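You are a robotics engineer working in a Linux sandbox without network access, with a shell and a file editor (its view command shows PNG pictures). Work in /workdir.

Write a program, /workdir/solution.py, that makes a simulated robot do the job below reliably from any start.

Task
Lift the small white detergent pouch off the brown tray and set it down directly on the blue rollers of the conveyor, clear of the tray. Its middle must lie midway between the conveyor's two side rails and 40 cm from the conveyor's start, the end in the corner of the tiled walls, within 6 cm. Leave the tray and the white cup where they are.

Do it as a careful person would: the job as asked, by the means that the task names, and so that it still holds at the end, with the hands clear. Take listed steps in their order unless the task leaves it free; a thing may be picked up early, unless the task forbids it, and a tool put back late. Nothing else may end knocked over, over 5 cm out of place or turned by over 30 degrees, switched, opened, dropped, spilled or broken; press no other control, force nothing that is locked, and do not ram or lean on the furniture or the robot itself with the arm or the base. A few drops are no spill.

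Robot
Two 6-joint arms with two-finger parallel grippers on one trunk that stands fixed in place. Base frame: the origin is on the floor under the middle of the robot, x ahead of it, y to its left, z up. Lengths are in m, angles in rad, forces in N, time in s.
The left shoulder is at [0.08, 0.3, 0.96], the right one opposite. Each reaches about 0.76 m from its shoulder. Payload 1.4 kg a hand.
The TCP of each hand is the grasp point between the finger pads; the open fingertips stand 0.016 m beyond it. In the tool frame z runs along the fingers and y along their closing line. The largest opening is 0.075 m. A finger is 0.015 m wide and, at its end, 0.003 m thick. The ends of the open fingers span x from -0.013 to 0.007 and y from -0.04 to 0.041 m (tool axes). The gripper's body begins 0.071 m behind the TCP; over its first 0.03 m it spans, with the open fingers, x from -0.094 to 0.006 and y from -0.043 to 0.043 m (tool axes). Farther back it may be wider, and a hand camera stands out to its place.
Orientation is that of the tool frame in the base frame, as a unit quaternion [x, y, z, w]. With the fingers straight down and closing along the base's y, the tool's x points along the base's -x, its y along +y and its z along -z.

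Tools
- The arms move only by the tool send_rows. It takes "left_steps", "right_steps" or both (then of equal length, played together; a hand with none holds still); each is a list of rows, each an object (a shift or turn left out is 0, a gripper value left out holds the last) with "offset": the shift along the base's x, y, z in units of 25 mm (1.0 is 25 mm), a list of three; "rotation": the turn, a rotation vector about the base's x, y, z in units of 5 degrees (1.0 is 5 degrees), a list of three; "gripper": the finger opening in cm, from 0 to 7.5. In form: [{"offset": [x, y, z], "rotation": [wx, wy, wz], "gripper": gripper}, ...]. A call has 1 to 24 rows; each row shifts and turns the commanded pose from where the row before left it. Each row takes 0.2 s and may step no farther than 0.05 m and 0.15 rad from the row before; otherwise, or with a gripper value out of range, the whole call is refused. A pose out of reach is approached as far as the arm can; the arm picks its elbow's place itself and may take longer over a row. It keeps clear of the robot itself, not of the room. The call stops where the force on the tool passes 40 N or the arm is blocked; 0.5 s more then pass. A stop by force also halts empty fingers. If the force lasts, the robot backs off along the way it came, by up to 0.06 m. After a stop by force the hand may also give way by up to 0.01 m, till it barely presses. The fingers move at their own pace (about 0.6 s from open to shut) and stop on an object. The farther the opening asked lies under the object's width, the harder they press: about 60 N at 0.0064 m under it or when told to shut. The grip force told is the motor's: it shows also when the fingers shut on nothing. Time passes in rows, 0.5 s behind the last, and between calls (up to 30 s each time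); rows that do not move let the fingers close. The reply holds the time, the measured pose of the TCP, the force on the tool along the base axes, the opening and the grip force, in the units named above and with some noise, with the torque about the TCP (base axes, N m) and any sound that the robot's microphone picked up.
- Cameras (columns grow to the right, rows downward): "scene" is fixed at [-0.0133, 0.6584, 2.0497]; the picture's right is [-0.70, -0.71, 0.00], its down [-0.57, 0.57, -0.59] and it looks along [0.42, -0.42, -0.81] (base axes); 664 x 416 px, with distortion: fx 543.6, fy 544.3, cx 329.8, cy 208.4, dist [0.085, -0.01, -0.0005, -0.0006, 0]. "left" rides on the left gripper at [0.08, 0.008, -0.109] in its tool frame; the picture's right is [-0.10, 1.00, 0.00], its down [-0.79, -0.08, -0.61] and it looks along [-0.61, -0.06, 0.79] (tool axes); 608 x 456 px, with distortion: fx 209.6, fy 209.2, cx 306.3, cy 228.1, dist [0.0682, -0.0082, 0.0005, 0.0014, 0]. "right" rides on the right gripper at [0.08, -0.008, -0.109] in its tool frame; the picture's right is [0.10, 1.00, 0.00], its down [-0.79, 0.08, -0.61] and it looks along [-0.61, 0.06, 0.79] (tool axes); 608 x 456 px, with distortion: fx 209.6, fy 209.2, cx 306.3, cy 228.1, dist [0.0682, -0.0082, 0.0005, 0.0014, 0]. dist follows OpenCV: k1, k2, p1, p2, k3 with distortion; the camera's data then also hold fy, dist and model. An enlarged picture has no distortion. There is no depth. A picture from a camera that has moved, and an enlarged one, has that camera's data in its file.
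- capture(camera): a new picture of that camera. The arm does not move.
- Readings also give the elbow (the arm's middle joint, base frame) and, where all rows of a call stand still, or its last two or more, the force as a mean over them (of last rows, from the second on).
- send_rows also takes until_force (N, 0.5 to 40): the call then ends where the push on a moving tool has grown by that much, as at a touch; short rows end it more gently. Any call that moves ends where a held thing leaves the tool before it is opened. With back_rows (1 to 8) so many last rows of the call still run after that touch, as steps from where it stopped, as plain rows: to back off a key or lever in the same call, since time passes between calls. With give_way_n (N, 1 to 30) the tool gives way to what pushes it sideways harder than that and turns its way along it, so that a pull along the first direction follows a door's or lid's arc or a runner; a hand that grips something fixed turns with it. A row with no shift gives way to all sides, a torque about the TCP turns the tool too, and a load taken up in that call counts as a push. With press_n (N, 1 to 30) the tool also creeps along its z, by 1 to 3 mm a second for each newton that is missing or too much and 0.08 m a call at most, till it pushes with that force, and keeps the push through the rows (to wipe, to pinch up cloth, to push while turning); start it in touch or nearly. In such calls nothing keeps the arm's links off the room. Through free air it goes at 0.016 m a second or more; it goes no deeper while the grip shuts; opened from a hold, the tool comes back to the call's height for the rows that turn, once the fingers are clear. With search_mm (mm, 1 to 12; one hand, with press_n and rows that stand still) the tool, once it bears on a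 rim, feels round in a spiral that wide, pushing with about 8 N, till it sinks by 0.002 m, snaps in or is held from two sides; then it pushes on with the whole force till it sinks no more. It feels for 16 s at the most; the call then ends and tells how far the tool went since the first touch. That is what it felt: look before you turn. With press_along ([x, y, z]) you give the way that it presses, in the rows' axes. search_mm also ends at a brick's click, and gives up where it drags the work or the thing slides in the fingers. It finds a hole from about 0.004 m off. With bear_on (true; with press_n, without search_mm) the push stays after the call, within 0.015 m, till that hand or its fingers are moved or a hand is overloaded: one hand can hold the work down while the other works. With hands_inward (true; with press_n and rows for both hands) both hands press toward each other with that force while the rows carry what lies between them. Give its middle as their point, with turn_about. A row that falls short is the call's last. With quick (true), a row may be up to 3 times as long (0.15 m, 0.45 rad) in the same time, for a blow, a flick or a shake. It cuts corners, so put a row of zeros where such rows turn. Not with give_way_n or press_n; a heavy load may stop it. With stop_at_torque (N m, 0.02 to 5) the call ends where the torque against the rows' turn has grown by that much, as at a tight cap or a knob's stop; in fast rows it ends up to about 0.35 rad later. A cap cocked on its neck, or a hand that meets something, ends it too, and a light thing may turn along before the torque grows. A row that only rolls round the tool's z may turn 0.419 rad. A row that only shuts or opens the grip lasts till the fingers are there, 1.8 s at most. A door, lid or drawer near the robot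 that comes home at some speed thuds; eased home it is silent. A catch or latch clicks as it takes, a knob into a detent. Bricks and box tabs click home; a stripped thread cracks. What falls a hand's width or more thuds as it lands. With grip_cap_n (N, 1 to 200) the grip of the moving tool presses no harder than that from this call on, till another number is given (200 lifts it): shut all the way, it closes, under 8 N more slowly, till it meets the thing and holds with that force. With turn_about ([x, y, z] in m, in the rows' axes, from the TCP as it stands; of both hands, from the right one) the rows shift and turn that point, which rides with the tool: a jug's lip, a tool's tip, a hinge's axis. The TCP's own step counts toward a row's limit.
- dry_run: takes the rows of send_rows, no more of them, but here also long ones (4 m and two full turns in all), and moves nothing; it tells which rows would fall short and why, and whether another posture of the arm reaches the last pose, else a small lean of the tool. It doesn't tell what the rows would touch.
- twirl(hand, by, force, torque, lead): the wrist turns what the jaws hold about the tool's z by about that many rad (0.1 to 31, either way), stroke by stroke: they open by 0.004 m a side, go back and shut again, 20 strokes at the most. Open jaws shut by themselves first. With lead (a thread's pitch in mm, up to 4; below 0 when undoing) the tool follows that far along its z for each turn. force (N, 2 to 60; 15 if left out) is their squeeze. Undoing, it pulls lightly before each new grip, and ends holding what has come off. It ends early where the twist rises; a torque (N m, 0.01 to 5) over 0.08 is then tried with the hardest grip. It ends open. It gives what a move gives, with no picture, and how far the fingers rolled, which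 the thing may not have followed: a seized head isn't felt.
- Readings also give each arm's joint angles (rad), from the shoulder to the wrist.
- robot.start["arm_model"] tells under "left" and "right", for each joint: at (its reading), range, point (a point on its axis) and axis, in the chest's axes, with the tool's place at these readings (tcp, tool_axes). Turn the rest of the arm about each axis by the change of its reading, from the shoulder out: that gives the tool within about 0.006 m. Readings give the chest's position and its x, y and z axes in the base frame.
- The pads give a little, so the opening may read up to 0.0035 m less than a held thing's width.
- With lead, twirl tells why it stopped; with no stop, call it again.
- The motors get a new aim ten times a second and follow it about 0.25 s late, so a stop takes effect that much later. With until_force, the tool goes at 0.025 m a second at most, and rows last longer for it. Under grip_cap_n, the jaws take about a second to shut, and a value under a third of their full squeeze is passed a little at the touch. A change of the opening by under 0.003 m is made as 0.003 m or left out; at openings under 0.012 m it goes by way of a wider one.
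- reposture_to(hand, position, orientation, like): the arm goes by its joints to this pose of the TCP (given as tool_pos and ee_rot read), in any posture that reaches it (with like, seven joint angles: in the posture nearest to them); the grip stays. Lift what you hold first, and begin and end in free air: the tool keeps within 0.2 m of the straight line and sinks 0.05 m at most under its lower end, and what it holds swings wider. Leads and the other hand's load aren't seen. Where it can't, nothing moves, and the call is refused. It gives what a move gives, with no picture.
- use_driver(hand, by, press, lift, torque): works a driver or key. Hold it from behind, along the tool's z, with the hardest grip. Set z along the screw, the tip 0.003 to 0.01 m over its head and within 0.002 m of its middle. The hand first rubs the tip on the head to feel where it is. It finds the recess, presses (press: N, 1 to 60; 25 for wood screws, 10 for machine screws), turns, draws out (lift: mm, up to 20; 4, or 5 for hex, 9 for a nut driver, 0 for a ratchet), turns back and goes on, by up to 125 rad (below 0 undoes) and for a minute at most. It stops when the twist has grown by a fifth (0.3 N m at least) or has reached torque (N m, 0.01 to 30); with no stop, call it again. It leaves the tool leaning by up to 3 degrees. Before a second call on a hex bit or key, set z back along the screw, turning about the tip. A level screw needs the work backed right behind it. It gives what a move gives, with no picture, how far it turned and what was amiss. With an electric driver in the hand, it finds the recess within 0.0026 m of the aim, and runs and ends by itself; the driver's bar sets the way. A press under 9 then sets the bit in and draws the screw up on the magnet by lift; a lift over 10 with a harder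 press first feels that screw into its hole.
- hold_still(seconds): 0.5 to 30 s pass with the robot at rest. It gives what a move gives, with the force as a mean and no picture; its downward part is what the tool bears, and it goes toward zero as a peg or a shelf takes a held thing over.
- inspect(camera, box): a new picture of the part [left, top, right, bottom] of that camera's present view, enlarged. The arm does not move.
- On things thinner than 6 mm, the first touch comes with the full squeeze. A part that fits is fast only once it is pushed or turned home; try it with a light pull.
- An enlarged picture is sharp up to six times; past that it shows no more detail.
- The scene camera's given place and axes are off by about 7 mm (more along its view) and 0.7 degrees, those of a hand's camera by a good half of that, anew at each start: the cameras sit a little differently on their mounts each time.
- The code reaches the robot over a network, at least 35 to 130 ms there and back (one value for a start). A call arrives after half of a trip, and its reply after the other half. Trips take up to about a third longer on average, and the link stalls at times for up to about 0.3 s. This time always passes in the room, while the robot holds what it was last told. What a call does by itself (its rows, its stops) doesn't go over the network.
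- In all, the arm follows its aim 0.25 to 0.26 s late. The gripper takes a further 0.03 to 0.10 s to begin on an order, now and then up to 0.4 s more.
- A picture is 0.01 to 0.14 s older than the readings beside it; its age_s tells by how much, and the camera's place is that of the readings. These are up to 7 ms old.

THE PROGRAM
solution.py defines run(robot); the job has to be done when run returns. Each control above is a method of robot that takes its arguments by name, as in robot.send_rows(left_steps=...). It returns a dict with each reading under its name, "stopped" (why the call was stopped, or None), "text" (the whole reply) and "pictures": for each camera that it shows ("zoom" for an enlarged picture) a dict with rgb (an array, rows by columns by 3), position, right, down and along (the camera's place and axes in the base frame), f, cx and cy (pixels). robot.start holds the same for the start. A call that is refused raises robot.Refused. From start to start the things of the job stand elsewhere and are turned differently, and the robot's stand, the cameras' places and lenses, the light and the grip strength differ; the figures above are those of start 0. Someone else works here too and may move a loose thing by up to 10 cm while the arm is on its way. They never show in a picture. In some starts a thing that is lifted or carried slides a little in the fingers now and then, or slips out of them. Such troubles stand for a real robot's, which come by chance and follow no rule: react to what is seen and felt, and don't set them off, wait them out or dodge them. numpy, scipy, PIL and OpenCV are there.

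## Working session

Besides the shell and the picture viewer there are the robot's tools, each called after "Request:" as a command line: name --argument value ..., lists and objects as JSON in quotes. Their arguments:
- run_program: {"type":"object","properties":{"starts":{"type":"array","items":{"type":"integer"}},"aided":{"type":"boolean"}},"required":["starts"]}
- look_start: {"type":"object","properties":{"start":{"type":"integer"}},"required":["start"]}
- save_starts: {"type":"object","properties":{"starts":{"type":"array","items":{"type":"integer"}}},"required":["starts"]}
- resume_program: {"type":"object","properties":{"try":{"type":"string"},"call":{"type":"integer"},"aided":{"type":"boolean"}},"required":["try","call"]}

Start 0 reads:
time: 0.0
left_tool_pos: [0.3063, 0.3003, 0.8829]
left_ee_rot: [0.004, 1.0, 0.003, 0.002]
left_contact_force: [-0.3, -0.5, 0.4]
left_moment: [0.03, -0.04, -0.02]
left_grip_width: 0.0751
left_finger_force: 0.1
left_joint angles: [0.003, 0.141, 0.0, 2.068, 0.929, 1.576, -0.005]
left_elbow: [0.1169, 0.2999, 1.221]
right_tool_pos: [0.3057, -0.2999, 0.8841]
right_ee_rot: [-0.004, 1.0, -0.003, 0.001]
right_contact_force: [-0.1, 1.1, 0.2]
right_moment: [0.01, 0.03, -0.03]
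right_grip_width: 0.0751
right_finger_force: 0.0
right_joint angles: [0.003, 0.14, 0.0, 2.066, 0.935, 1.576, -0.003]
right_elbow: [0.117, -0.3, 1.2211]
chest position: [0.0, -0.0001, 0.96]
chest axes: [[1.0, 0.0, 0.0], [0.0, 1.0, 0.0], [0.0, 0.0, 1.0]]
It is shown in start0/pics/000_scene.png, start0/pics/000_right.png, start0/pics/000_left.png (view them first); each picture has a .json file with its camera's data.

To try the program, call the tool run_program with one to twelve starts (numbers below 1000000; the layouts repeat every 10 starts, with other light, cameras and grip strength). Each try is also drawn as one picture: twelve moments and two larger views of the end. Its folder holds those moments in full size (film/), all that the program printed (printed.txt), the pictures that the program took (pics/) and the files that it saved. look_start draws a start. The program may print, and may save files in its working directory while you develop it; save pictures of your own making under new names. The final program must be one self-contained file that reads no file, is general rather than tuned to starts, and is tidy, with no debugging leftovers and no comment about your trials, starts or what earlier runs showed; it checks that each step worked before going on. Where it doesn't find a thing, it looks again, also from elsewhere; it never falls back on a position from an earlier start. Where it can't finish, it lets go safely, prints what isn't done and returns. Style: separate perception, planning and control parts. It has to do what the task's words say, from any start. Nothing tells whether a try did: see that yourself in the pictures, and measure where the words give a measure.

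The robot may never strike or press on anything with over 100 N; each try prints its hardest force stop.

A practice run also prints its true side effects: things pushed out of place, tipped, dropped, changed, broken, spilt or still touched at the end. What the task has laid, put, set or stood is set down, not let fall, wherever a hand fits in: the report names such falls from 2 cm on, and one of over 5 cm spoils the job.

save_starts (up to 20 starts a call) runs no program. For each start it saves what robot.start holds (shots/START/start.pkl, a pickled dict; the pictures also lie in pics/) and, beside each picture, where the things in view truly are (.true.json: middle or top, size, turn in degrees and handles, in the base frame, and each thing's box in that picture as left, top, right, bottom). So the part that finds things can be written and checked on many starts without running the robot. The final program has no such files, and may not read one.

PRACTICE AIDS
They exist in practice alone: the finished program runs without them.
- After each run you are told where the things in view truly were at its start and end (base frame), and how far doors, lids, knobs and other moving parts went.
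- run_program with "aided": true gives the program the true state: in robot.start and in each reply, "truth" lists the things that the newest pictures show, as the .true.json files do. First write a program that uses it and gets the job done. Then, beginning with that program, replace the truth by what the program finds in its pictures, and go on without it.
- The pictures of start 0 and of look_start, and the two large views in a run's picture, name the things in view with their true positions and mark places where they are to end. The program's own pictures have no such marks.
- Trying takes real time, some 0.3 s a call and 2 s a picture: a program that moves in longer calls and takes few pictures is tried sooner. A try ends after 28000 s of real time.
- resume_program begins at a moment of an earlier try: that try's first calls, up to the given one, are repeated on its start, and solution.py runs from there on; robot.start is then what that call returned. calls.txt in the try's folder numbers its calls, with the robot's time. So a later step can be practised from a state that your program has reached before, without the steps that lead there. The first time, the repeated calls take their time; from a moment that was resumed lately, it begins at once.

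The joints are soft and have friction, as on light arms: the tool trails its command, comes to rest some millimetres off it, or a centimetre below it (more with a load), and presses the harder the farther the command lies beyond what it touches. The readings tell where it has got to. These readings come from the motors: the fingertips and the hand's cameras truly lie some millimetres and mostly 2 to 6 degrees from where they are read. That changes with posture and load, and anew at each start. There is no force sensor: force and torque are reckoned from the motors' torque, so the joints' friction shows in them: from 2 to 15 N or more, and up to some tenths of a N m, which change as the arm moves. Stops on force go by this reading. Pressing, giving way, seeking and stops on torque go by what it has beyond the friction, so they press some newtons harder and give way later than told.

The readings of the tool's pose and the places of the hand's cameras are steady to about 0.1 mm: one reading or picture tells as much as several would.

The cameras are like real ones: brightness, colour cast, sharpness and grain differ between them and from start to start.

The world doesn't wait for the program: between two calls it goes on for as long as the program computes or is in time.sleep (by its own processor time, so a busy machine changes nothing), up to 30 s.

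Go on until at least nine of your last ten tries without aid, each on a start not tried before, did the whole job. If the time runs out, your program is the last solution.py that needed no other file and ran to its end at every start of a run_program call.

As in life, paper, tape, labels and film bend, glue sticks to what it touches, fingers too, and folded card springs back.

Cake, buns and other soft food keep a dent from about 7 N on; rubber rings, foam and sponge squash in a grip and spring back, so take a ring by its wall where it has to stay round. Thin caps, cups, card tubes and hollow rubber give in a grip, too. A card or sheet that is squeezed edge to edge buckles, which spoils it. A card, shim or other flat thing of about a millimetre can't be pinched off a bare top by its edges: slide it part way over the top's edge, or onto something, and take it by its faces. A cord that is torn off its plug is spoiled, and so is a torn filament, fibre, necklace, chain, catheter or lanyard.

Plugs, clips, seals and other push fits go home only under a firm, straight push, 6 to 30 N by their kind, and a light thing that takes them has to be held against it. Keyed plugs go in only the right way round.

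```bash
cd /workdir; ls -laR . | head -50; cat start0/pics/*.json; nproc; python3 -V; python3 -c "import cv2, scipy, numpy; print(cv2.__version__, scipy.__version__, numpy.__version__)"
```

```text
.:
total 16
drwxr-xr-x  4 agent agent 4096 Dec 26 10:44 .
drwxr-xr-x 22 root  root  4096 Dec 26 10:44 ..
drwxr-xr-x  2 agent agent 4096 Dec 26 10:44 pics
drwxr-xr-x  3 agent agent 4096 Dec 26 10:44 start0

./pics:
total 8
drwxr-xr-x 2 agent agent 4096 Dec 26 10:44 .
drwxr-xr-x 4 agent agent 4096 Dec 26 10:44 ..

./start0:
total 12
drwxr-xr-x 3 agent agent 4096 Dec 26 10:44 .
drwxr-xr-x 4 agent agent 4096 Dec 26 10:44 ..
drwxr-xr-x 2 agent agent 4096 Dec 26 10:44 pics

./start0/pics:
total 1172
drwxr-xr-x 2 agent agent   4096 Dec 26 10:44 .
drwxr-xr-x 3 agent agent   4096 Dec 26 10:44 ..
-rw-r--r-- 1 agent agent    276 Jan  1  1970 000_left.json
-rw-r--r-- 1 agent agent 328659 Jan  1  1970 000_left.png
-rw-r--r-- 1 agent agent    274 Jan  1  1970 000_right.json
-rw-r--r-- 1 agent agent 346929 Jan  1  1970 000_right.png
-rw-r--r-- 1 agent agent    277 Jan  1  1970 000_scene.json
-rw-r--r-- 1 agent agent 496293 Jan  1  1970 000_scene.png
{"position": [0.2263, 0.3083, 0.992], "right": [0.1065, 0.9943, 0.0057], "down": [0.7841, -0.0875, 0.6145], "along": [0.6115, -0.0609, -0.7889], "f": 209.6, "cx": 306.3, "cy": 228.1, "fy": 209.2, "dist": [0.0682, -0.0082, 0.0005, 0.0014, 0], "model": "radial", "age_s": 0.016}{"position": [0.2259, -0.3088, 0.9944], "right": [-0.106, 0.9944, -0.0054], "down": [0.7852, 0.087, 0.6131], "along": [0.6101, 0.0607, -0.79], "f": 209.6, "cx": 306.3, "cy": 228.1, "fy": 209.2, "dist": [0.0682, -0.0082, 0.0005, 0.0014, 0], "model": "radial", "age_s": 0.034}{"position": [-0.0133, 0.6584, 2.0497], "right": [-0.7047, -0.7095, 0.0], "down": [-0.5721, 0.5683, -0.5914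], "along": [0.4196, -0.4168, -0.8064], "f": 543.6, "cx": 329.8, "cy": 208.4, "fy": 544.3, "dist": [0.085, -0.01, -0.0005, -0.0006, 0], "model": "radial", "age_s": 0.041}2
Python 3.13.15
4.12.0 1.16.1 2.3.5
```

View /workdir/start0/pics/000_scene.png

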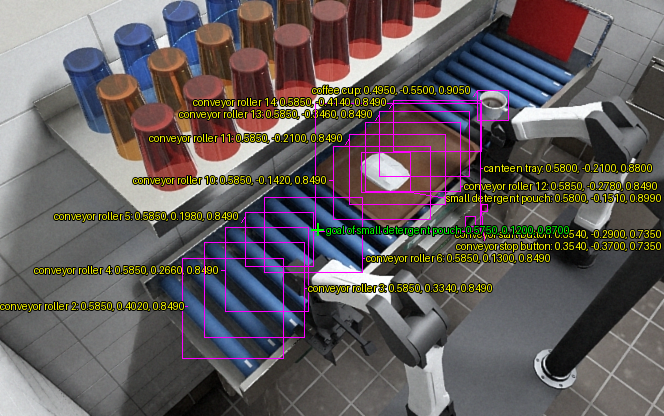

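View /workdir/start0/pics/000_left.png

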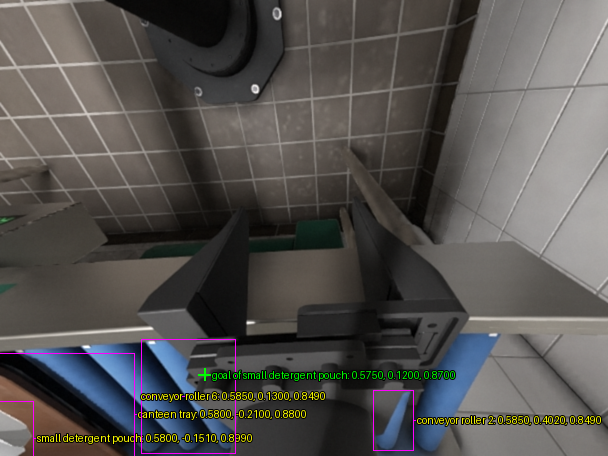

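View /workdir/start0/pics/000_right.png

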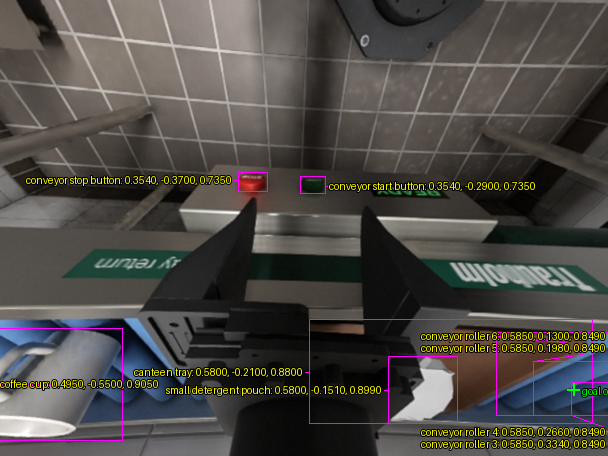

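Request:
save_starts --starts '[0,1,2,3,4,5,6,7,8,9,10,11,12,13,14,15,16,17,18,19]'

```text
shots/0: start.pkl, pics/000_scene.true.json, pics/000_right.true.json, pics/000_left.true.json
shots/1: start.pkl, pics/000_scene.true.json, pics/000_right.true.json, pics/000_left.true.json
shots/2: start.pkl, pics/000_scene.true.json, pics/000_right.true.json, pics/000_left.true.json
shots/3: start.pkl, pics/000_scene.true.json, pics/000_right.true.json, pics/000_left.true.json
shots/4: start.pkl, pics/000_scene.true.json, pics/000_right.true.json, pics/000_left.true.json
shots/5: start.pkl, pics/000_scene.true.json, pics/000_right.true.json, pics/000_left.true.json
shots/6: start.pkl, pics/000_scene.true.json, pics/000_right.true.json, pics/000_left.true.json
shots/7: start.pkl, pics/000_scene.true.json, pics/000_right.true.json, pics/000_left.true.json
shots/8: start.pkl, pics/000_scene.true.json, pics/000_right.true.json, pics/000_left.true.json
shots/9: start.pkl, pics/000_scene.true.json, pics/000_right.true.json, pics/000_left.true.json
shots/10: start.pkl, pics/000_scene.true.json, pics/000_right.true.json, pics/000_left.true.json
shots/11: start.pkl, pics/000_scene.true.json, pics/000_right.true.json, pics/000_left.true.json
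shots/12: start.pkl, pics/000_scene.true.json, pics/000_right.true.json, pics/000_left.true.json
shots/13: start.pkl, pics/000_scene.true.json, pics/000_right.true.json, pics/000_left.true.json
shots/14: start.pkl, pics/000_scene.true.json, pics/000_right.true.json, pics/000_left.true.json
shots/15: start.pkl, pics/000_scene.true.json, pics/000_right.true.json, pics/000_left.true.json
shots/16: start.pkl, pics/000_scene.true.json, pics/000_right.true.json, pics/000_left.true.json
shots/17: start.pkl, pics/000_scene.true.json, pics/000_right.true.json, pics/000_left.true.json
shots/18: start.pkl, pics/000_scene.true.json, pics/000_right.true.json, pics/000_left.true.json
shots/19: start.pkl, pics/000_scene.true.json, pics/000_right.true.json, pics/000_left.true.json
```

```bash
cd /workdir; ls shots/0 shots/0/pics; cat shots/0/pics/000_scene.true.json; echo; python3 -c "
import pickle
s=pickle.load(open('shots/0/start.pkl','rb'))
for k,v in s.items():
    if k=='pictures':
        for c,p in v.items(): print(c,{a:(b.shape if a=='rgb' else b) for a,b in p.items()})
    else: print(k,v)
"
```

```text
shots/0:
pics
start.pkl

shots/0/pics:
000_left.json
000_left.png
000_left.true.json
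000_right.json
000_right.png
000_right.true.json
000_scene.json
000_scene.png
000_scene.true.json
{"time_s": 0.0, "things": [{"name": "small detergent pouch", "centre": [0.58, -0.151, 0.899], "size": [0.133, 0.095, 0.052], "yaw": -180.0, "tilt": 0, "foot_top_z": [0.873, 0.925], "box": [361, 152, 410, 192]}, {"name": "start of the tray conveyor", "top": [0.585, 0.22, 0.87], "size": [0.52, 0.344], "yaw": -90.0}, {"name": "conveyor start button", "centre": [0.354, -0.29, 0.735], "handles": [[0.348, -0.29, 0.735]], "moves": "slides", "axis": [1.0, 0.0, 0.0], "now": -0.0, "shut_open": [0.0, 0.004], "box": [465, 216, 475, 226]}, {"name": "conveyor stop button", "centre": [0.354, -0.37, 0.735], "handles": [[0.348, -0.37, 0.735]], "moves": "slides", "axis": [1.0, 0.0, 0.0], "now": -0.0, "shut_open": [0.0, 0.004], "box": [481, 204, 487, 211]}, {"name": "conveyor roller 12", "centre": [0.585, -0.278, 0.849], "moves": "turns", "axis": [1.0, 0.0, 0.0], "pivot": [0.6, -0.278, 0.849], "now": 0.0, "shut_open": [0.0, 360.0], "box": [365, 122, 460, 191]}, {"name": "conveyor roller 4", "centre": [0.585, 0.266, 0.849], "moves": "turns", "axis": [1.0, 0.0, 0.0], "pivot": [0.6, 0.266, 0.849], "now": 0.0, "shut_open": [0.0, 360.0], "box": [225, 227, 308, 311]}, {"name": "conveyor roller 3", "centre": [0.585, 0.334, 0.849], "moves": "turns", "axis": [1.0, 0.0, 0.0], "pivot": [0.6, 0.334, 0.849], "now": 0.0, "shut_open": [0.0, 360.0], "box": [204, 242, 304, 337]}, {"name": "conveyor roller 13", "centre": [0.585, -0.346, 0.849], "moves": "turns", "axis": [1.0, 0.0, 0.0], "pivot": [0.6, -0.346, 0.849], "now": 0.0, "shut_open": [0.0, 360.0], "box": [379, 111, 469, 176]}, {"name": "canteen tray", "centre": [0.58, -0.21, 0.88], "size": [0.41, 0.305, 0.02], "yaw": -90.0, "tilt": 0, "foot_top_z": [0.87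, 0.89], "box": [315, 103, 480, 231]}, {"name": "conveyor roller 11", "centre": [0.585, -0.21, 0.849], "moves": "turns", "axis": [1.0, 0.0, 0.0], "pivot": [0.6, -0.21, 0.849], "now": 0.0, "shut_open": [0.0, 360.0], "box": [349, 134, 445, 204]}, {"name": "conveyor roller 5", "centre": [0.585, 0.198, 0.849], "moves": "turns", "axis": [1.0, 0.0, 0.0], "pivot": [0.6, 0.198, 0.849], "now": 0.0, "shut_open": [0.0, 360.0], "box": [245, 212, 313, 266]}, {"name": "conveyor roller 2", "centre": [0.585, 0.402, 0.849], "moves": "turns", "axis": [1.0, 0.0, 0.0], "pivot": [0.6, 0.402, 0.849], "now": 0.0, "shut_open": [0.0, 360.0], "box": [182, 258, 283, 358]}, {"name": "conveyor roller 14", "centre": [0.585, -0.414, 0.849], "moves": "turns", "axis": [1.0, 0.0, 0.0], "pivot": [0.6, -0.414, 0.849], "now": 0.0, "shut_open": [0.0, 360.0], "box": [393, 100, 481, 151]}, {"name": "coffee cup", "centre": [0.495, -0.55, 0.905], "size": [0.105, 0.078, 0.07], "yaw": -180.0, "tilt": 0, "foot_top_z": [0.87, 0.94], "box": [477, 90, 508, 120]}, {"name": "conveyor roller 10", "centre": [0.585, -0.142, 0.849], "moves": "turns", "axis": [1.0, 0.0, 0.0], "pivot": [0.6, -0.142, 0.849], "now": 0.0, "shut_open": [0.0, 360.0], "box": [333, 146, 430, 219]}, {"name": "conveyor roller 6", "centre": [0.585, 0.13, 0.849], "moves": "turns", "axis": [1.0, 0.0, 0.0], "pivot": [0.6, 0.13, 0.849], "now": 0.0, "shut_open": [0.0, 360.0], "box": [264, 197, 362, 272]}]}
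stopped None
text time: 0.0
left_tool_pos: [0.3063, 0.3003, 0.8829]
left_ee_rot: [0.004, 1.0, 0.003, 0.002]
left_contact_force: [-0.3, -0.5, 0.4]
left_moment: [0.03, -0.04, -0.02]
left_grip_width: 0.0751
left_finger_force: 0.1
left_joint angles: [0.003, 0.141, 0.0, 2.068, 0.929, 1.576, -0.005]
left_elbow: [0.1169, 0.2999, 1.221]
right_tool_pos: [0.3057, -0.2999, 0.8841]
right_ee_rot: [-0.004, 1.0, -0.003, 0.001]
right_contact_force: [-0.1, 1.1, 0.2]
right_moment: [0.01, 0.03, -0.03]
right_grip_width: 0.0751
right_finger_force: 0.0
right_joint angles: [0.003, 0.14, 0.0, 2.066, 0.935, 1.576, -0.003]
right_elbow: [0.117, -0.3, 1.2211]
chest position: [0.0, -0.0001, 0.96]
chest axes: [[1.0, 0.0, 0.0], [0.0, 1.0, 0.0], [0.0, 0.0, 1.0]]
time 0.0
left_tool_pos [0.3063, 0.3003, 0.8829]
left_ee_rot [0.004, 1.0, 0.003, 0.002]
left_contact_force [-0.3, -0.5, 0.4]
left_moment [0.03, -0.04, -0.02]
left_grip_width 0.0751
left_finger_force 0.1
left_joint angles [0.003, 0.141, 0.0, 2.068, 0.929, 1.576, -0.005]
left_elbow [0.1169, 0.2999, 1.221]
right_tool_pos [0.3057, -0.2999, 0.8841]
right_ee_rot [-0.004, 1.0, -0.003, 0.001]
right_contact_force [-0.1, 1.1, 0.2]
right_moment [0.01, 0.03, -0.03]
right_grip_width 0.0751
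right_finger_force 0.0
right_joint angles [0.003, 0.14, 0.0, 2.066, 0.935, 1.576, -0.003]
right_elbow [0.117, -0.3, 1.2211]
chest position [0.0, -0.0001, 0.96]
chest axes [[1.0, 0.0, 0.0], [0.0, 1.0, 0.0], [0.0, 0.0, 1.0]]
scene {'position': array([-0.0133,  0.6584,  2.0497]), 'right': array([-0.7047, -0.7095,  0.    ]), 'down': array([-0.5721,  0.5683, -0.5914]), 'along': array([ 0.4196, -0.4168, -0.8064]), 'f': 543.6, 'cx': 329.8, 'cy': 208.4, 'fy': 544.3, 'dist': array([ 0.085 , -0.01  , -0.0005, -0.0006,  0.    ]), 'model': 'radial', 'age_s': 0.041, 'rgb': (416, 664, 3)}
right {'position': array([ 0.2259, -0.3088,  0.9944]), 'right': array([-0.106 ,  0.9944, -0.0054]), 'down': array([0.7852, 0.087 , 0.6131]), 'along': array([ 0.6101,  0.0607, -0.79  ]), 'f': 209.6, 'cx': 306.3, 'cy': 228.1, 'fy': 209.2, 'dist': array([ 0.0682, -0.0082,  0.0005,  0.0014,  0.    ]), 'model': 'radial', 'age_s': 0.034, 'rgb': (456, 608, 3)}
left {'position': array([0.2263, 0.3083, 0.992 ]), 'right': array([0.1065, 0.9943, 0.0057]), 'down': array([ 0.7841, -0.0875,  0.6145]), 'along': array([ 0.6115, -0.0609, -0.7889]), 'f': 209.6, 'cx': 306.3, 'cy': 228.1, 'fy': 209.2, 'dist': array([ 0.0682, -0.0082,  0.0005,  0.0014,  0.    ]), 'model': 'radial', 'age_s': 0.016, 'rgb': (456, 608, 3)}
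arm_model {'left': {'at': [0.00436, 0.1412, 0.0, 2.06891, 0.92852, 1.57638, -0.00489], 'range': [[-2.58309, 3.01942], [-1.53589, 2.05949], [0.0, 0.0], [0.03491, 3.05433], [-1.53589, 1.53589], [0.03491, 3.10669], [-2.05949, 2.05949]], 'point': [[0.06, 0.3, -0.0409], [0.08, 0.2999, 0.0], [0.08, 0.2999, 0.0], [0.1172, 0.2997, 0.2614], [0.3496, 0.2987, 0.1633], [0.3893, 0.2986, 0.0894], [0.3499, 0.299, 0.054]], 'axis': [[0.0, 0.0, -1.0], [0.0043, 1.0, 0.0], [0.0, 0.0, 0.0], [0.0043, 1.0, 0.0], [0.0043, 1.0, 0.0], [1.0, -0.0043, 0.0027], [-0.0027, -0.0056, 1.0]], 'slides': [False, False, False, False, False, False, False], 'tcp': [0.3062, 0.3001, -0.0771], 'tool_axes': [[-1.0, 0.0092, -0.0027], [0.0092, 0.9999, 0.0056], [0.0027, 0.0056, -1.0]]}, 'right': {'at': [0.00436, 0.13945, 0.0, 2.06577, 0.93532, 1.57603, -0.00419], 'range': [[-2.58309, 3.01942], [-1.53589, 2.05949], [0.0, 0.0], [0.03491, 3.05433], [-1.53589, 1.53589], [0.03491, 3.10669], [-2.05949, 2.05949]], 'point': [[0.06, -0.3, -0.0409], [0.08, -0.2999, 0.0], [0.08, -0.2999, 0.0], [0.1167, -0.2997, 0.2614], [0.3496, -0.2987, 0.1645], [0.3892, -0.2986, 0.0906], [0.3497, -0.2989, 0.0552]], 'axis': [[0.0, 0.0, 1.0], [-0.0043, 1.0, 0.0], [0.0, 0.0, 0.0], [-0.0043, 1.0, 0.0], [-0.0043, 1.0, 0.0], [-1.0, -0.0043, -0.0009], [0.0009, -0.0052, -1.0]], 'slides': [False, False, False, False, False, False, False], 'tcp': [0.3058, -0.3, -0.0758], 'tool_axes': [[-1.0, -0.0085, -0.0009], [-0.0085, 1.0, -0.0052], [0.0009, -0.0052, -1.0]]}}
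```

```bash
cd /workdir; mkdir -p dev; python3 -c "
import pickle,numpy as np,cv2
ims=[pickle.load(open(f'shots/{i}/start.pkl','rb'))['pictures']['scene']['rgb'] for i in range(20)]
for k in range(4):
    r=[ims[(k*6+j)%20] for j in range(6)]
    m=np.vstack([np.hstack(r[0:2]),np.hstack(r[2:4]),np.hstack(r[4:6])])
    cv2.imwrite(f'dev/m{k}.png',m[...,::-1])
"
```

```text
(no output)
```

View /workdir/dev/m0.png

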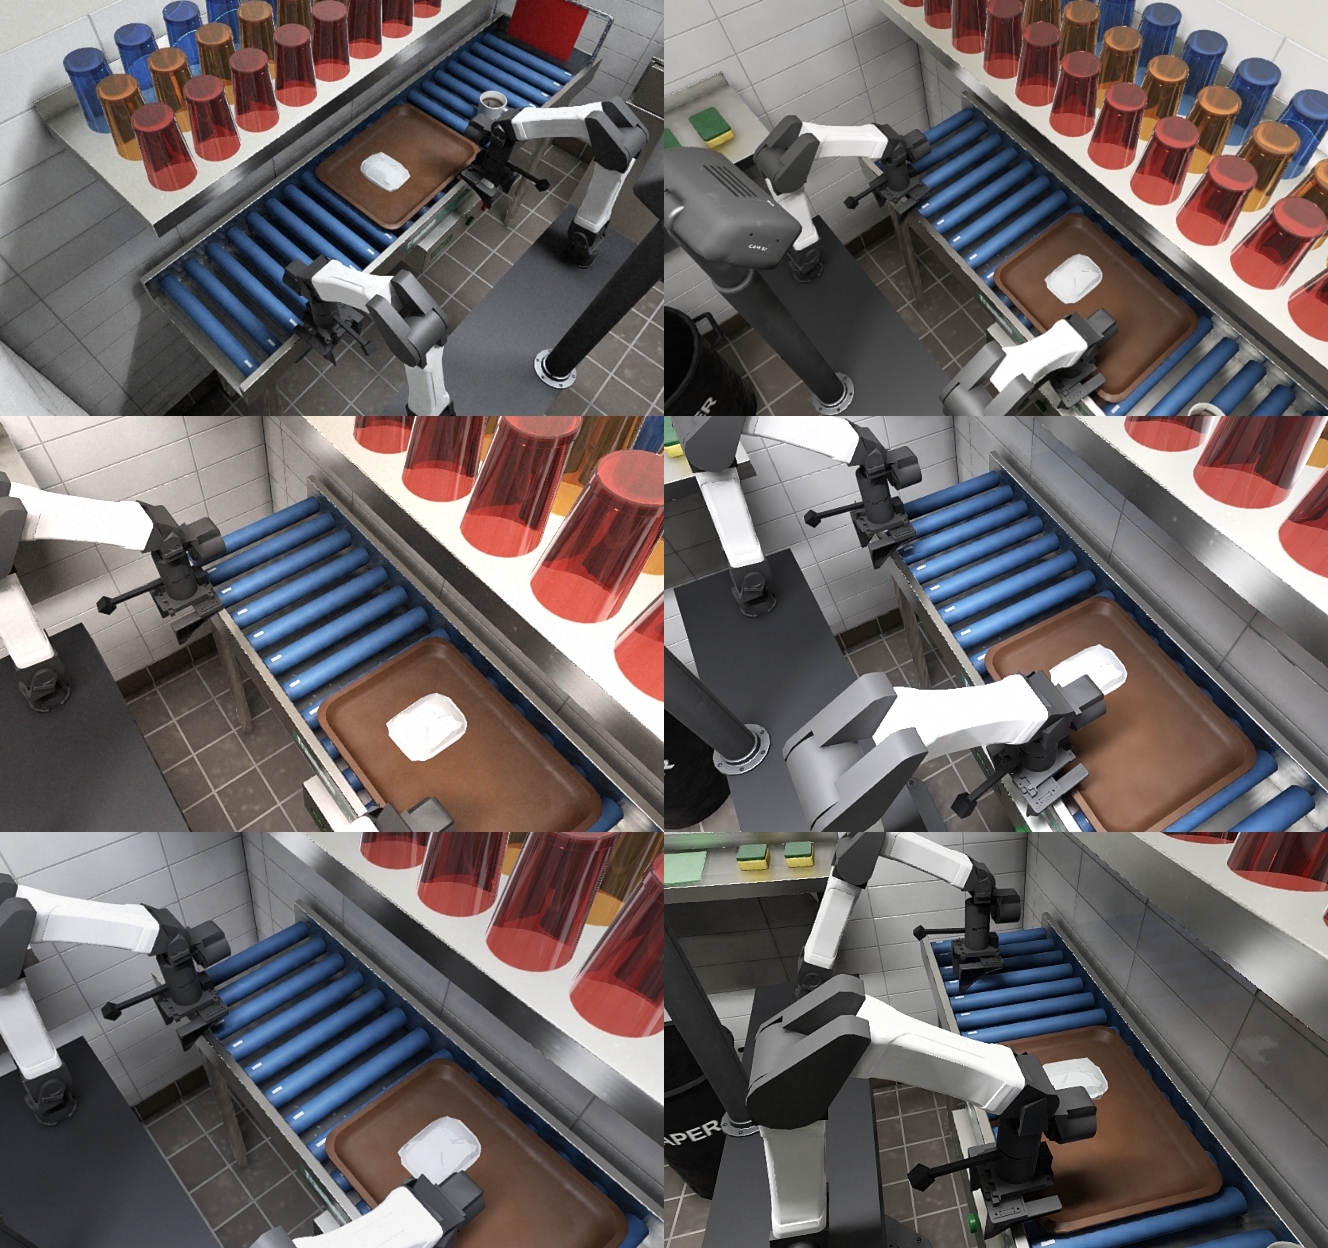

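View /workdir/dev/m1.png

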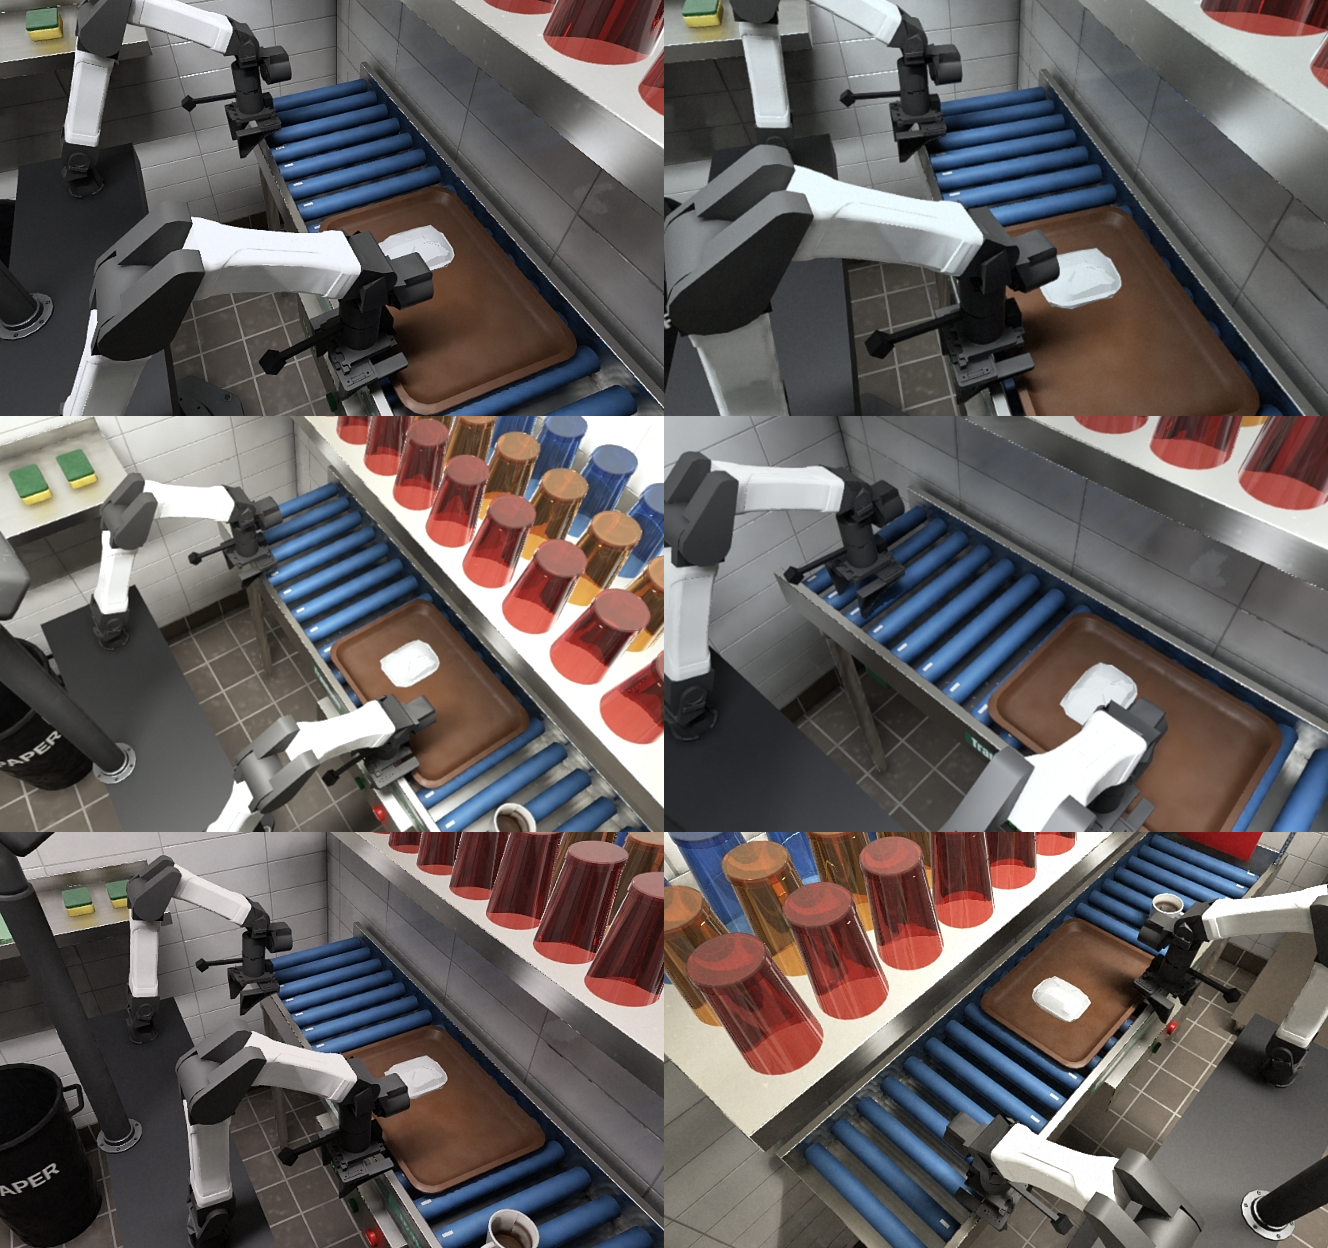

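```bash
cd /workdir; python3 -c "
import json,pickle,numpy as np
for i in range(20):
    t=json.load(open(f'shots/{i}/pics/000_scene.true.json'))['things']
    s=pickle.load(open(f'shots/{i}/start.pkl','rb'))
    print(i, 'cam',s['pictures']['scene']['position'],s['pictures']['scene']['along'],s['pictures']['scene']['f'], s['left_tool_pos'],s['right_tool_pos'],s['chest position'])
    for x in t:
        if 'roller' in x['name'] or 'button' in x['name']: continue
        print('   ',x['name'],x.get('centre',x.get('top')),x['size'],x['yaw'],x.get('foot_top_z'))
    print('    ',[(x['name'][-2:],x['centre']) for x in t if 'roller' in x['name']][:2])
"
```

```text
0 cam [-0.0133  0.6584  2.0497] [ 0.4196 -0.4168 -0.8064] 543.6 [0.3063, 0.3003, 0.8829] [0.3057, -0.2999, 0.8841] [0.0, -0.0001, 0.96]
    small detergent pouch [0.58, -0.151, 0.899] [0.133, 0.095, 0.052] -180.0 [0.873, 0.925]
    start of the tray conveyor [0.585, 0.22, 0.87] [0.52, 0.344] -90.0 None
    canteen tray [0.58, -0.21, 0.88] [0.41, 0.305, 0.02] -90.0 [0.87, 0.89]
    coffee cup [0.495, -0.55, 0.905] [0.105, 0.078, 0.07] -180.0 [0.87, 0.94]
     [('12', [0.585, -0.278, 0.849]), (' 4', [0.585, 0.266, 0.849])]
1 cam [-8.0000e-04 -4.8570e-01  2.0657e+00] [ 0.3639  0.438  -0.822 ] 543.6 [0.3047, 0.3004, 0.8848] [0.3061, -0.2992, 0.8846] [-0.0002, -0.0002, 0.96]
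    small detergent pouch [0.53, -0.151, 0.899] [0.133, 0.095, 0.052] -180.0 [0.873, 0.925]
    start of the tray conveyor [0.535, 0.22, 0.87] [0.52, 0.344] -90.0 None
    canteen tray [0.53, -0.21, 0.88] [0.41, 0.305, 0.02] -90.0 [0.87, 0.89]
     [('12', [0.535, -0.278, 0.849]), (' 3', [0.535, 0.334, 0.849])]
2 cam [ 0.2149 -0.3951  1.7679] [ 0.3236  0.4765 -0.8175] 543.6 [0.3052, 0.3023, 0.8849] [0.3066, -0.3, 0.8842] [0.0, -0.0001, 0.96]
    small detergent pouch [0.58, -0.151, 0.899] [0.133, 0.095, 0.052] -180.0 [0.873, 0.925]
    start of the tray conveyor [0.585, 0.22, 0.87] [0.52, 0.344] -90.0 None
    canteen tray [0.58, -0.21, 0.88] [0.41, 0.305, 0.02] -90.0 [0.87, 0.89]
     [('12', [0.585, -0.278, 0.849]), (' 3', [0.585, 0.334, 0.849])]
3 cam [ 0.158  -0.5098  1.6597] [ 0.2993  0.5081 -0.8076] 486.7 [0.3064, 0.3011, 0.8846] [0.3049, -0.3025, 0.884] [-0.0001, 0.0001, 0.9599]
    small detergent pouch [0.53, -0.201, 0.899] [0.133, 0.095, 0.052] -180.0 [0.873, 0.925]
    start of the tray conveyor [0.535, 0.17, 0.87] [0.52, 0.344] -90.0 None
    canteen tray [0.53, -0.26, 0.88] [0.41, 0.305, 0.02] -90.0 [0.87, 0.89]
     [(' 3', [0.535, 0.284, 0.849]), ('12', [0.535, -0.328, 0.849])]
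4 cam [ 0.1427 -0.3957  1.7388] [ 0.3615  0.4604 -0.8107] 543.6 [0.3062, 0.302, 0.8851] [0.3074, -0.3003, 0.8846] [0.0001, 0.0001, 0.9598]
    small detergent pouch [0.53, -0.201, 0.899] [0.133, 0.095, 0.052] -180.0 [0.873, 0.925]
    start of the tray conveyor [0.535, 0.17, 0.87] [0.52, 0.344] -90.0 None
    canteen tray [0.53, -0.26, 0.88] [0.41, 0.305, 0.02] -90.0 [0.87, 0.89]
     [('12', [0.535, -0.328, 0.849]), (' 3', [0.535, 0.284, 0.849])]
5 cam [ 0.235  -0.6514  1.5255] [ 0.2036  0.7212 -0.6622] 462.1 [0.3997, 0.3004, 0.8892] [0.3102, -0.2981, 0.8873] [0.0002, 0.0001, 0.9599]
    small detergent pouch [0.53, -0.101, 0.899] [0.133, 0.095, 0.052] -180.0 [0.873, 0.925]
    start of the tray conveyor [0.535, 0.27, 0.87] [0.52, 0.344] -90.0 None
    canteen tray [0.53, -0.16, 0.88] [0.41, 0.305, 0.02] -90.0 [0.87, 0.89]
     [(' 4', [0.535, 0.316, 0.849]), (' 5', [0.535, 0.248, 0.849])]
6 cam [ 0.2937 -0.6066  1.5763] [ 0.2526  0.6451 -0.7211] 464.3 [0.3983, 0.2995, 0.8856] [0.3987, -0.3028, 0.8852] [0.0, -0.0, 0.9601]
    small detergent pouch [0.63, -0.151, 0.899] [0.133, 0.095, 0.052] -180.0 [0.873, 0.925]
    start of the tray conveyor [0.635, 0.22, 0.87] [0.52, 0.344] -90.0 None
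    canteen tray [0.63, -0.21, 0.88] [0.41, 0.305, 0.02] -90.0 [0.87, 0.89]
    coffee cup [0.514, -0.55, 0.905] [0.105, 0.078, 0.07] -180.0 [0.87, 0.94]
     [('12', [0.635, -0.278, 0.849]), (' 4', [0.635, 0.266, 0.849])]
7 cam [ 0.2571 -0.6028  1.5346] [ 0.2023  0.6967 -0.6882] 493.3 [0.3077, 0.3007, 0.8853] [0.3004, -0.245, 0.8845] [0.0, -0.0, 0.96]
    small detergent pouch [0.53, -0.151, 0.899] [0.133, 0.095, 0.052] -180.0 [0.873, 0.925]
    start of the tray conveyor [0.535, 0.22, 0.87] [0.52, 0.344] -90.0 None
    canteen tray [0.53, -0.21, 0.88] [0.41, 0.305, 0.02] -90.0 [0.87, 0.89]
     [(' 3', [0.535, 0.334, 0.849]), (' 4', [0.535, 0.266, 0.849])]
8 cam [ 0.1404 -0.5671  2.0369] [ 0.2836  0.4502 -0.8467] 543.6 [0.3968, 0.3007, 0.8861] [0.3973, -0.3002, 0.8853] [-0.0001, 0.0, 0.9598]
    small detergent pouch [0.63, -0.151, 0.899] [0.133, 0.095, 0.052] -180.0 [0.873, 0.925]
    start of the tray conveyor [0.635, 0.22, 0.87] [0.52, 0.344] -90.0 None
    canteen tray [0.63, -0.21, 0.88] [0.41, 0.305, 0.02] -90.0 [0.87, 0.89]
     [('12', [0.635, -0.278, 0.849]), (' 3', [0.635, 0.334, 0.849])]
9 cam [ 0.0443 -0.3775  1.6936] [ 0.4821  0.4137 -0.7723] 543.6 [0.3982, 0.2987, 0.8871] [0.3079, -0.3027, 0.8856] [-0.0, -0.0001, 0.9599]
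    small detergent pouch [0.53, -0.201, 0.899] [0.133, 0.095, 0.052] -180.0 [0.873, 0.925]
    start of the tray conveyor [0.535, 0.17, 0.87] [0.52, 0.344] -90.0 None
    canteen tray [0.53, -0.26, 0.88] [0.41, 0.305, 0.02] -90.0 [0.87, 0.89]
     [(' 3', [0.535, 0.284, 0.849]), (' 2', [0.535, 0.352, 0.849])]
10 cam [ 0.0551 -0.8498  1.764 ] [ 0.3145  0.6735 -0.6689] 543.6 [0.3063, 0.2997, 0.8841] [0.3057, -0.3001, 0.8843] [0.0, 0.0, 0.9599]
    small detergent pouch [0.58, -0.151, 0.899] [0.133, 0.095, 0.052] -180.0 [0.873, 0.925]
    start of the tray conveyor [0.585, 0.22, 0.87] [0.52, 0.344] -90.0 None
    canteen tray [0.58, -0.21, 0.88] [0.41, 0.305, 0.02] -90.0 [0.87, 0.89]
    coffee cup [0.495, -0.55, 0.905] [0.105, 0.078, 0.07] -180.0 [0.87, 0.94]
     [('12', [0.585, -0.278, 0.849]), (' 4', [0.585, 0.266, 0.849])]
11 cam [0.1613 0.509  1.7972] [ 0.362  -0.4234 -0.8305] 481.6 [0.3052, 0.2992, 0.8848] [0.3059, -0.3, 0.8847] [-0.0001, -0.0001, 0.9601]
    small detergent pouch [0.53, -0.151, 0.899] [0.133, 0.095, 0.052] -180.0 [0.873, 0.925]
    start of the tray conveyor [0.535, 0.22, 0.87] [0.52, 0.344] -90.0 None
    canteen tray [0.53, -0.21, 0.88] [0.41, 0.305, 0.02] -90.0 [0.87, 0.89]
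     [('12', [0.535, -0.278, 0.849]), (' 4', [0.535, 0.266, 0.849])]
12 cam [0.0237 0.6443 1.5867] [ 0.5493 -0.5453 -0.6332] 479.7 [0.3054, 0.2988, 0.8848] [0.3065, -0.3012, 0.8842] [0.0001, -0.0002, 0.9599]
    small detergent pouch [0.58, -0.151, 0.899] [0.133, 0.095, 0.052] -180.0 [0.873, 0.925]
    start of the tray conveyor [0.585, 0.22, 0.87] [0.52, 0.344] -90.0 None
    canteen tray [0.58, -0.21, 0.88] [0.41, 0.305, 0.02] -90.0 [0.87, 0.89]
     [('12', [0.585, -0.278, 0.849]), (' 4', [0.585, 0.266, 0.849])]
13 cam [ 0.0751 -0.2965  1.7604] [ 0.4378  0.353  -0.8269] 543.6 [0.3065, 0.3024, 0.8849] [0.3057, -0.3002, 0.8843] [0.0, 0.0002, 0.9601]
    small detergent pouch [0.53, -0.201, 0.899] [0.133, 0.095, 0.052] -180.0 [0.873, 0.925]
    start of the tray conveyor [0.535, 0.17, 0.87] [0.52, 0.344] -90.0 None
    canteen tray [0.53, -0.26, 0.88] [0.41, 0.305, 0.02] -90.0 [0.87, 0.89]
     [(' 3', [0.535, 0.284, 0.849]), ('12', [0.535, -0.328, 0.849])]
14 cam [ 0.0562 -0.3658  1.7084] [ 0.4534  0.4244 -0.7838] 543.6 [0.3063, 0.3, 0.885] [0.3075, -0.3001, 0.8846] [0.0, -0.0002, 0.9599]
    small detergent pouch [0.53, -0.201, 0.899] [0.133, 0.095, 0.052] -180.0 [0.873, 0.925]
    start of the tray conveyor [0.535, 0.17, 0.87] [0.52, 0.344] -90.0 None
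    canteen tray [0.53, -0.26, 0.88] [0.41, 0.305, 0.02] -90.0 [0.87, 0.89]
     [('12', [0.535, -0.328, 0.849]), (' 3', [0.535, 0.284, 0.849])]
15 cam [ 0.1023 -0.5239  1.6147] [ 0.3358  0.5755 -0.7457] 454.3 [0.3994, 0.3003, 0.8884] [0.3102, -0.2979, 0.8874] [-0.0001, 0.0001, 0.96]
    small detergent pouch [0.53, -0.101, 0.899] [0.133, 0.095, 0.052] -180.0 [0.873, 0.925]
    start of the tray conveyor [0.535, 0.27, 0.87] [0.52, 0.344] -90.0 None
    canteen tray [0.53, -0.16, 0.88] [0.41, 0.305, 0.02] -90.0 [0.87, 0.89]
     [(' 4', [0.535, 0.316, 0.849]), (' 5', [0.535, 0.248, 0.849])]
16 cam [ 0.3296 -1.0009  1.6444] [ 0.1655  0.8038 -0.5714] 543.6 [0.3978, 0.2977, 0.8857] [0.3982, -0.3001, 0.8851] [0.0001, -0.0001, 0.96]
    small detergent pouch [0.63, -0.151, 0.899] [0.133, 0.095, 0.052] -180.0 [0.873, 0.925]
    start of the tray conveyor [0.635, 0.22, 0.87] [0.52, 0.344] -90.0 None
    canteen tray [0.63, -0.21, 0.88] [0.41, 0.305, 0.02] -90.0 [0.87, 0.89]
    coffee cup [0.514, -0.55, 0.905] [0.105, 0.078, 0.07] -180.0 [0.87, 0.94]
     [('12', [0.635, -0.278, 0.849]), (' 4', [0.635, 0.266, 0.849])]
17 cam [ 0.243  -0.9992  1.6524] [ 0.1548  0.8019 -0.5771] 543.6 [0.3092, 0.2986, 0.8868] [0.3071, -0.3001, 0.8845] [0.0001, -0.0001, 0.9599]
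    small detergent pouch [0.53, -0.151, 0.899] [0.133, 0.095, 0.052] -180.0 [0.873, 0.925]
    start of the tray conveyor [0.535, 0.22, 0.87] [0.52, 0.344] -90.0 None
    canteen tray [0.53, -0.21, 0.88] [0.41, 0.305, 0.02] -90.0 [0.87, 0.89]
     [(' 4', [0.535, 0.266, 0.849]), (' 3', [0.535, 0.334, 0.849])]
18 cam [ 0.2721 -0.3349  1.8009] [ 0.3174  0.4267 -0.8469] 543.6 [0.3969, 0.3028, 0.8856] [0.3973, -0.3024, 0.885] [0.0001, -0.0, 0.9598]
    small detergent pouch [0.63, -0.151, 0.899] [0.133, 0.095, 0.052] -180.0 [0.873, 0.925]
    start of the tray conveyor [0.635, 0.22, 0.87] [0.52, 0.344] -90.0 None
    canteen tray [0.63, -0.21, 0.88] [0.41, 0.305, 0.02] -90.0 [0.87, 0.89]
     [('12', [0.635, -0.278, 0.849]), (' 3', [0.635, 0.334, 0.849])]
19 cam [ 0.0711 -0.4274  1.6208] [ 0.4542  0.5057 -0.7334] 543.6 [0.3071, 0.3003, 0.8852] [0.3003, -0.2442, 0.8848] [-0.0002, 0.0, 0.96]
    small detergent pouch [0.53, -0.201, 0.899] [0.133, 0.095, 0.052] -180.0 [0.873, 0.925]
    start of the tray conveyor [0.535, 0.17, 0.87] [0.52, 0.344] -90.0 None
    canteen tray [0.53, -0.26, 0.88] [0.41, 0.305, 0.02] -90.0 [0.87, 0.89]
     [(' 3', [0.535, 0.284, 0.849]), (' 2', [0.535, 0.352, 0.849])]
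```

```bash
cd /workdir; cat > solution.py <<'EOF'
import numpy as np, cv2
def run(robot):
    s=robot.start
    t=[x for x in s['truth'] if 'pouch' in x['name']] if isinstance(s['truth'],list) else s['truth']
    print(s['truth'] if not isinstance(s['truth'],list) else t)
    p=s['pictures']['scene']
    c=np.array(t[0]['centre'])-p['position']
    u=p['cx']+p['f']*c@p['right']/(c@p['along']); v=p['cy']+p['f']*c@p['down']/(c@p['along'])
    r=robot.inspect(camera='scene',box=[int(u-55),int(v-40),int(u+55),int(v+40)])
    print(r['text']); print({k:v for k,v in r['pictures']['zoom'].items() if k!='rgb'}, r['pictures']['zoom']['rgb'].shape)
    r=robot.inspect(camera='right',box=[370,330,490,440])
    print(r['text'])
EOF
```

```text
(no output)
```

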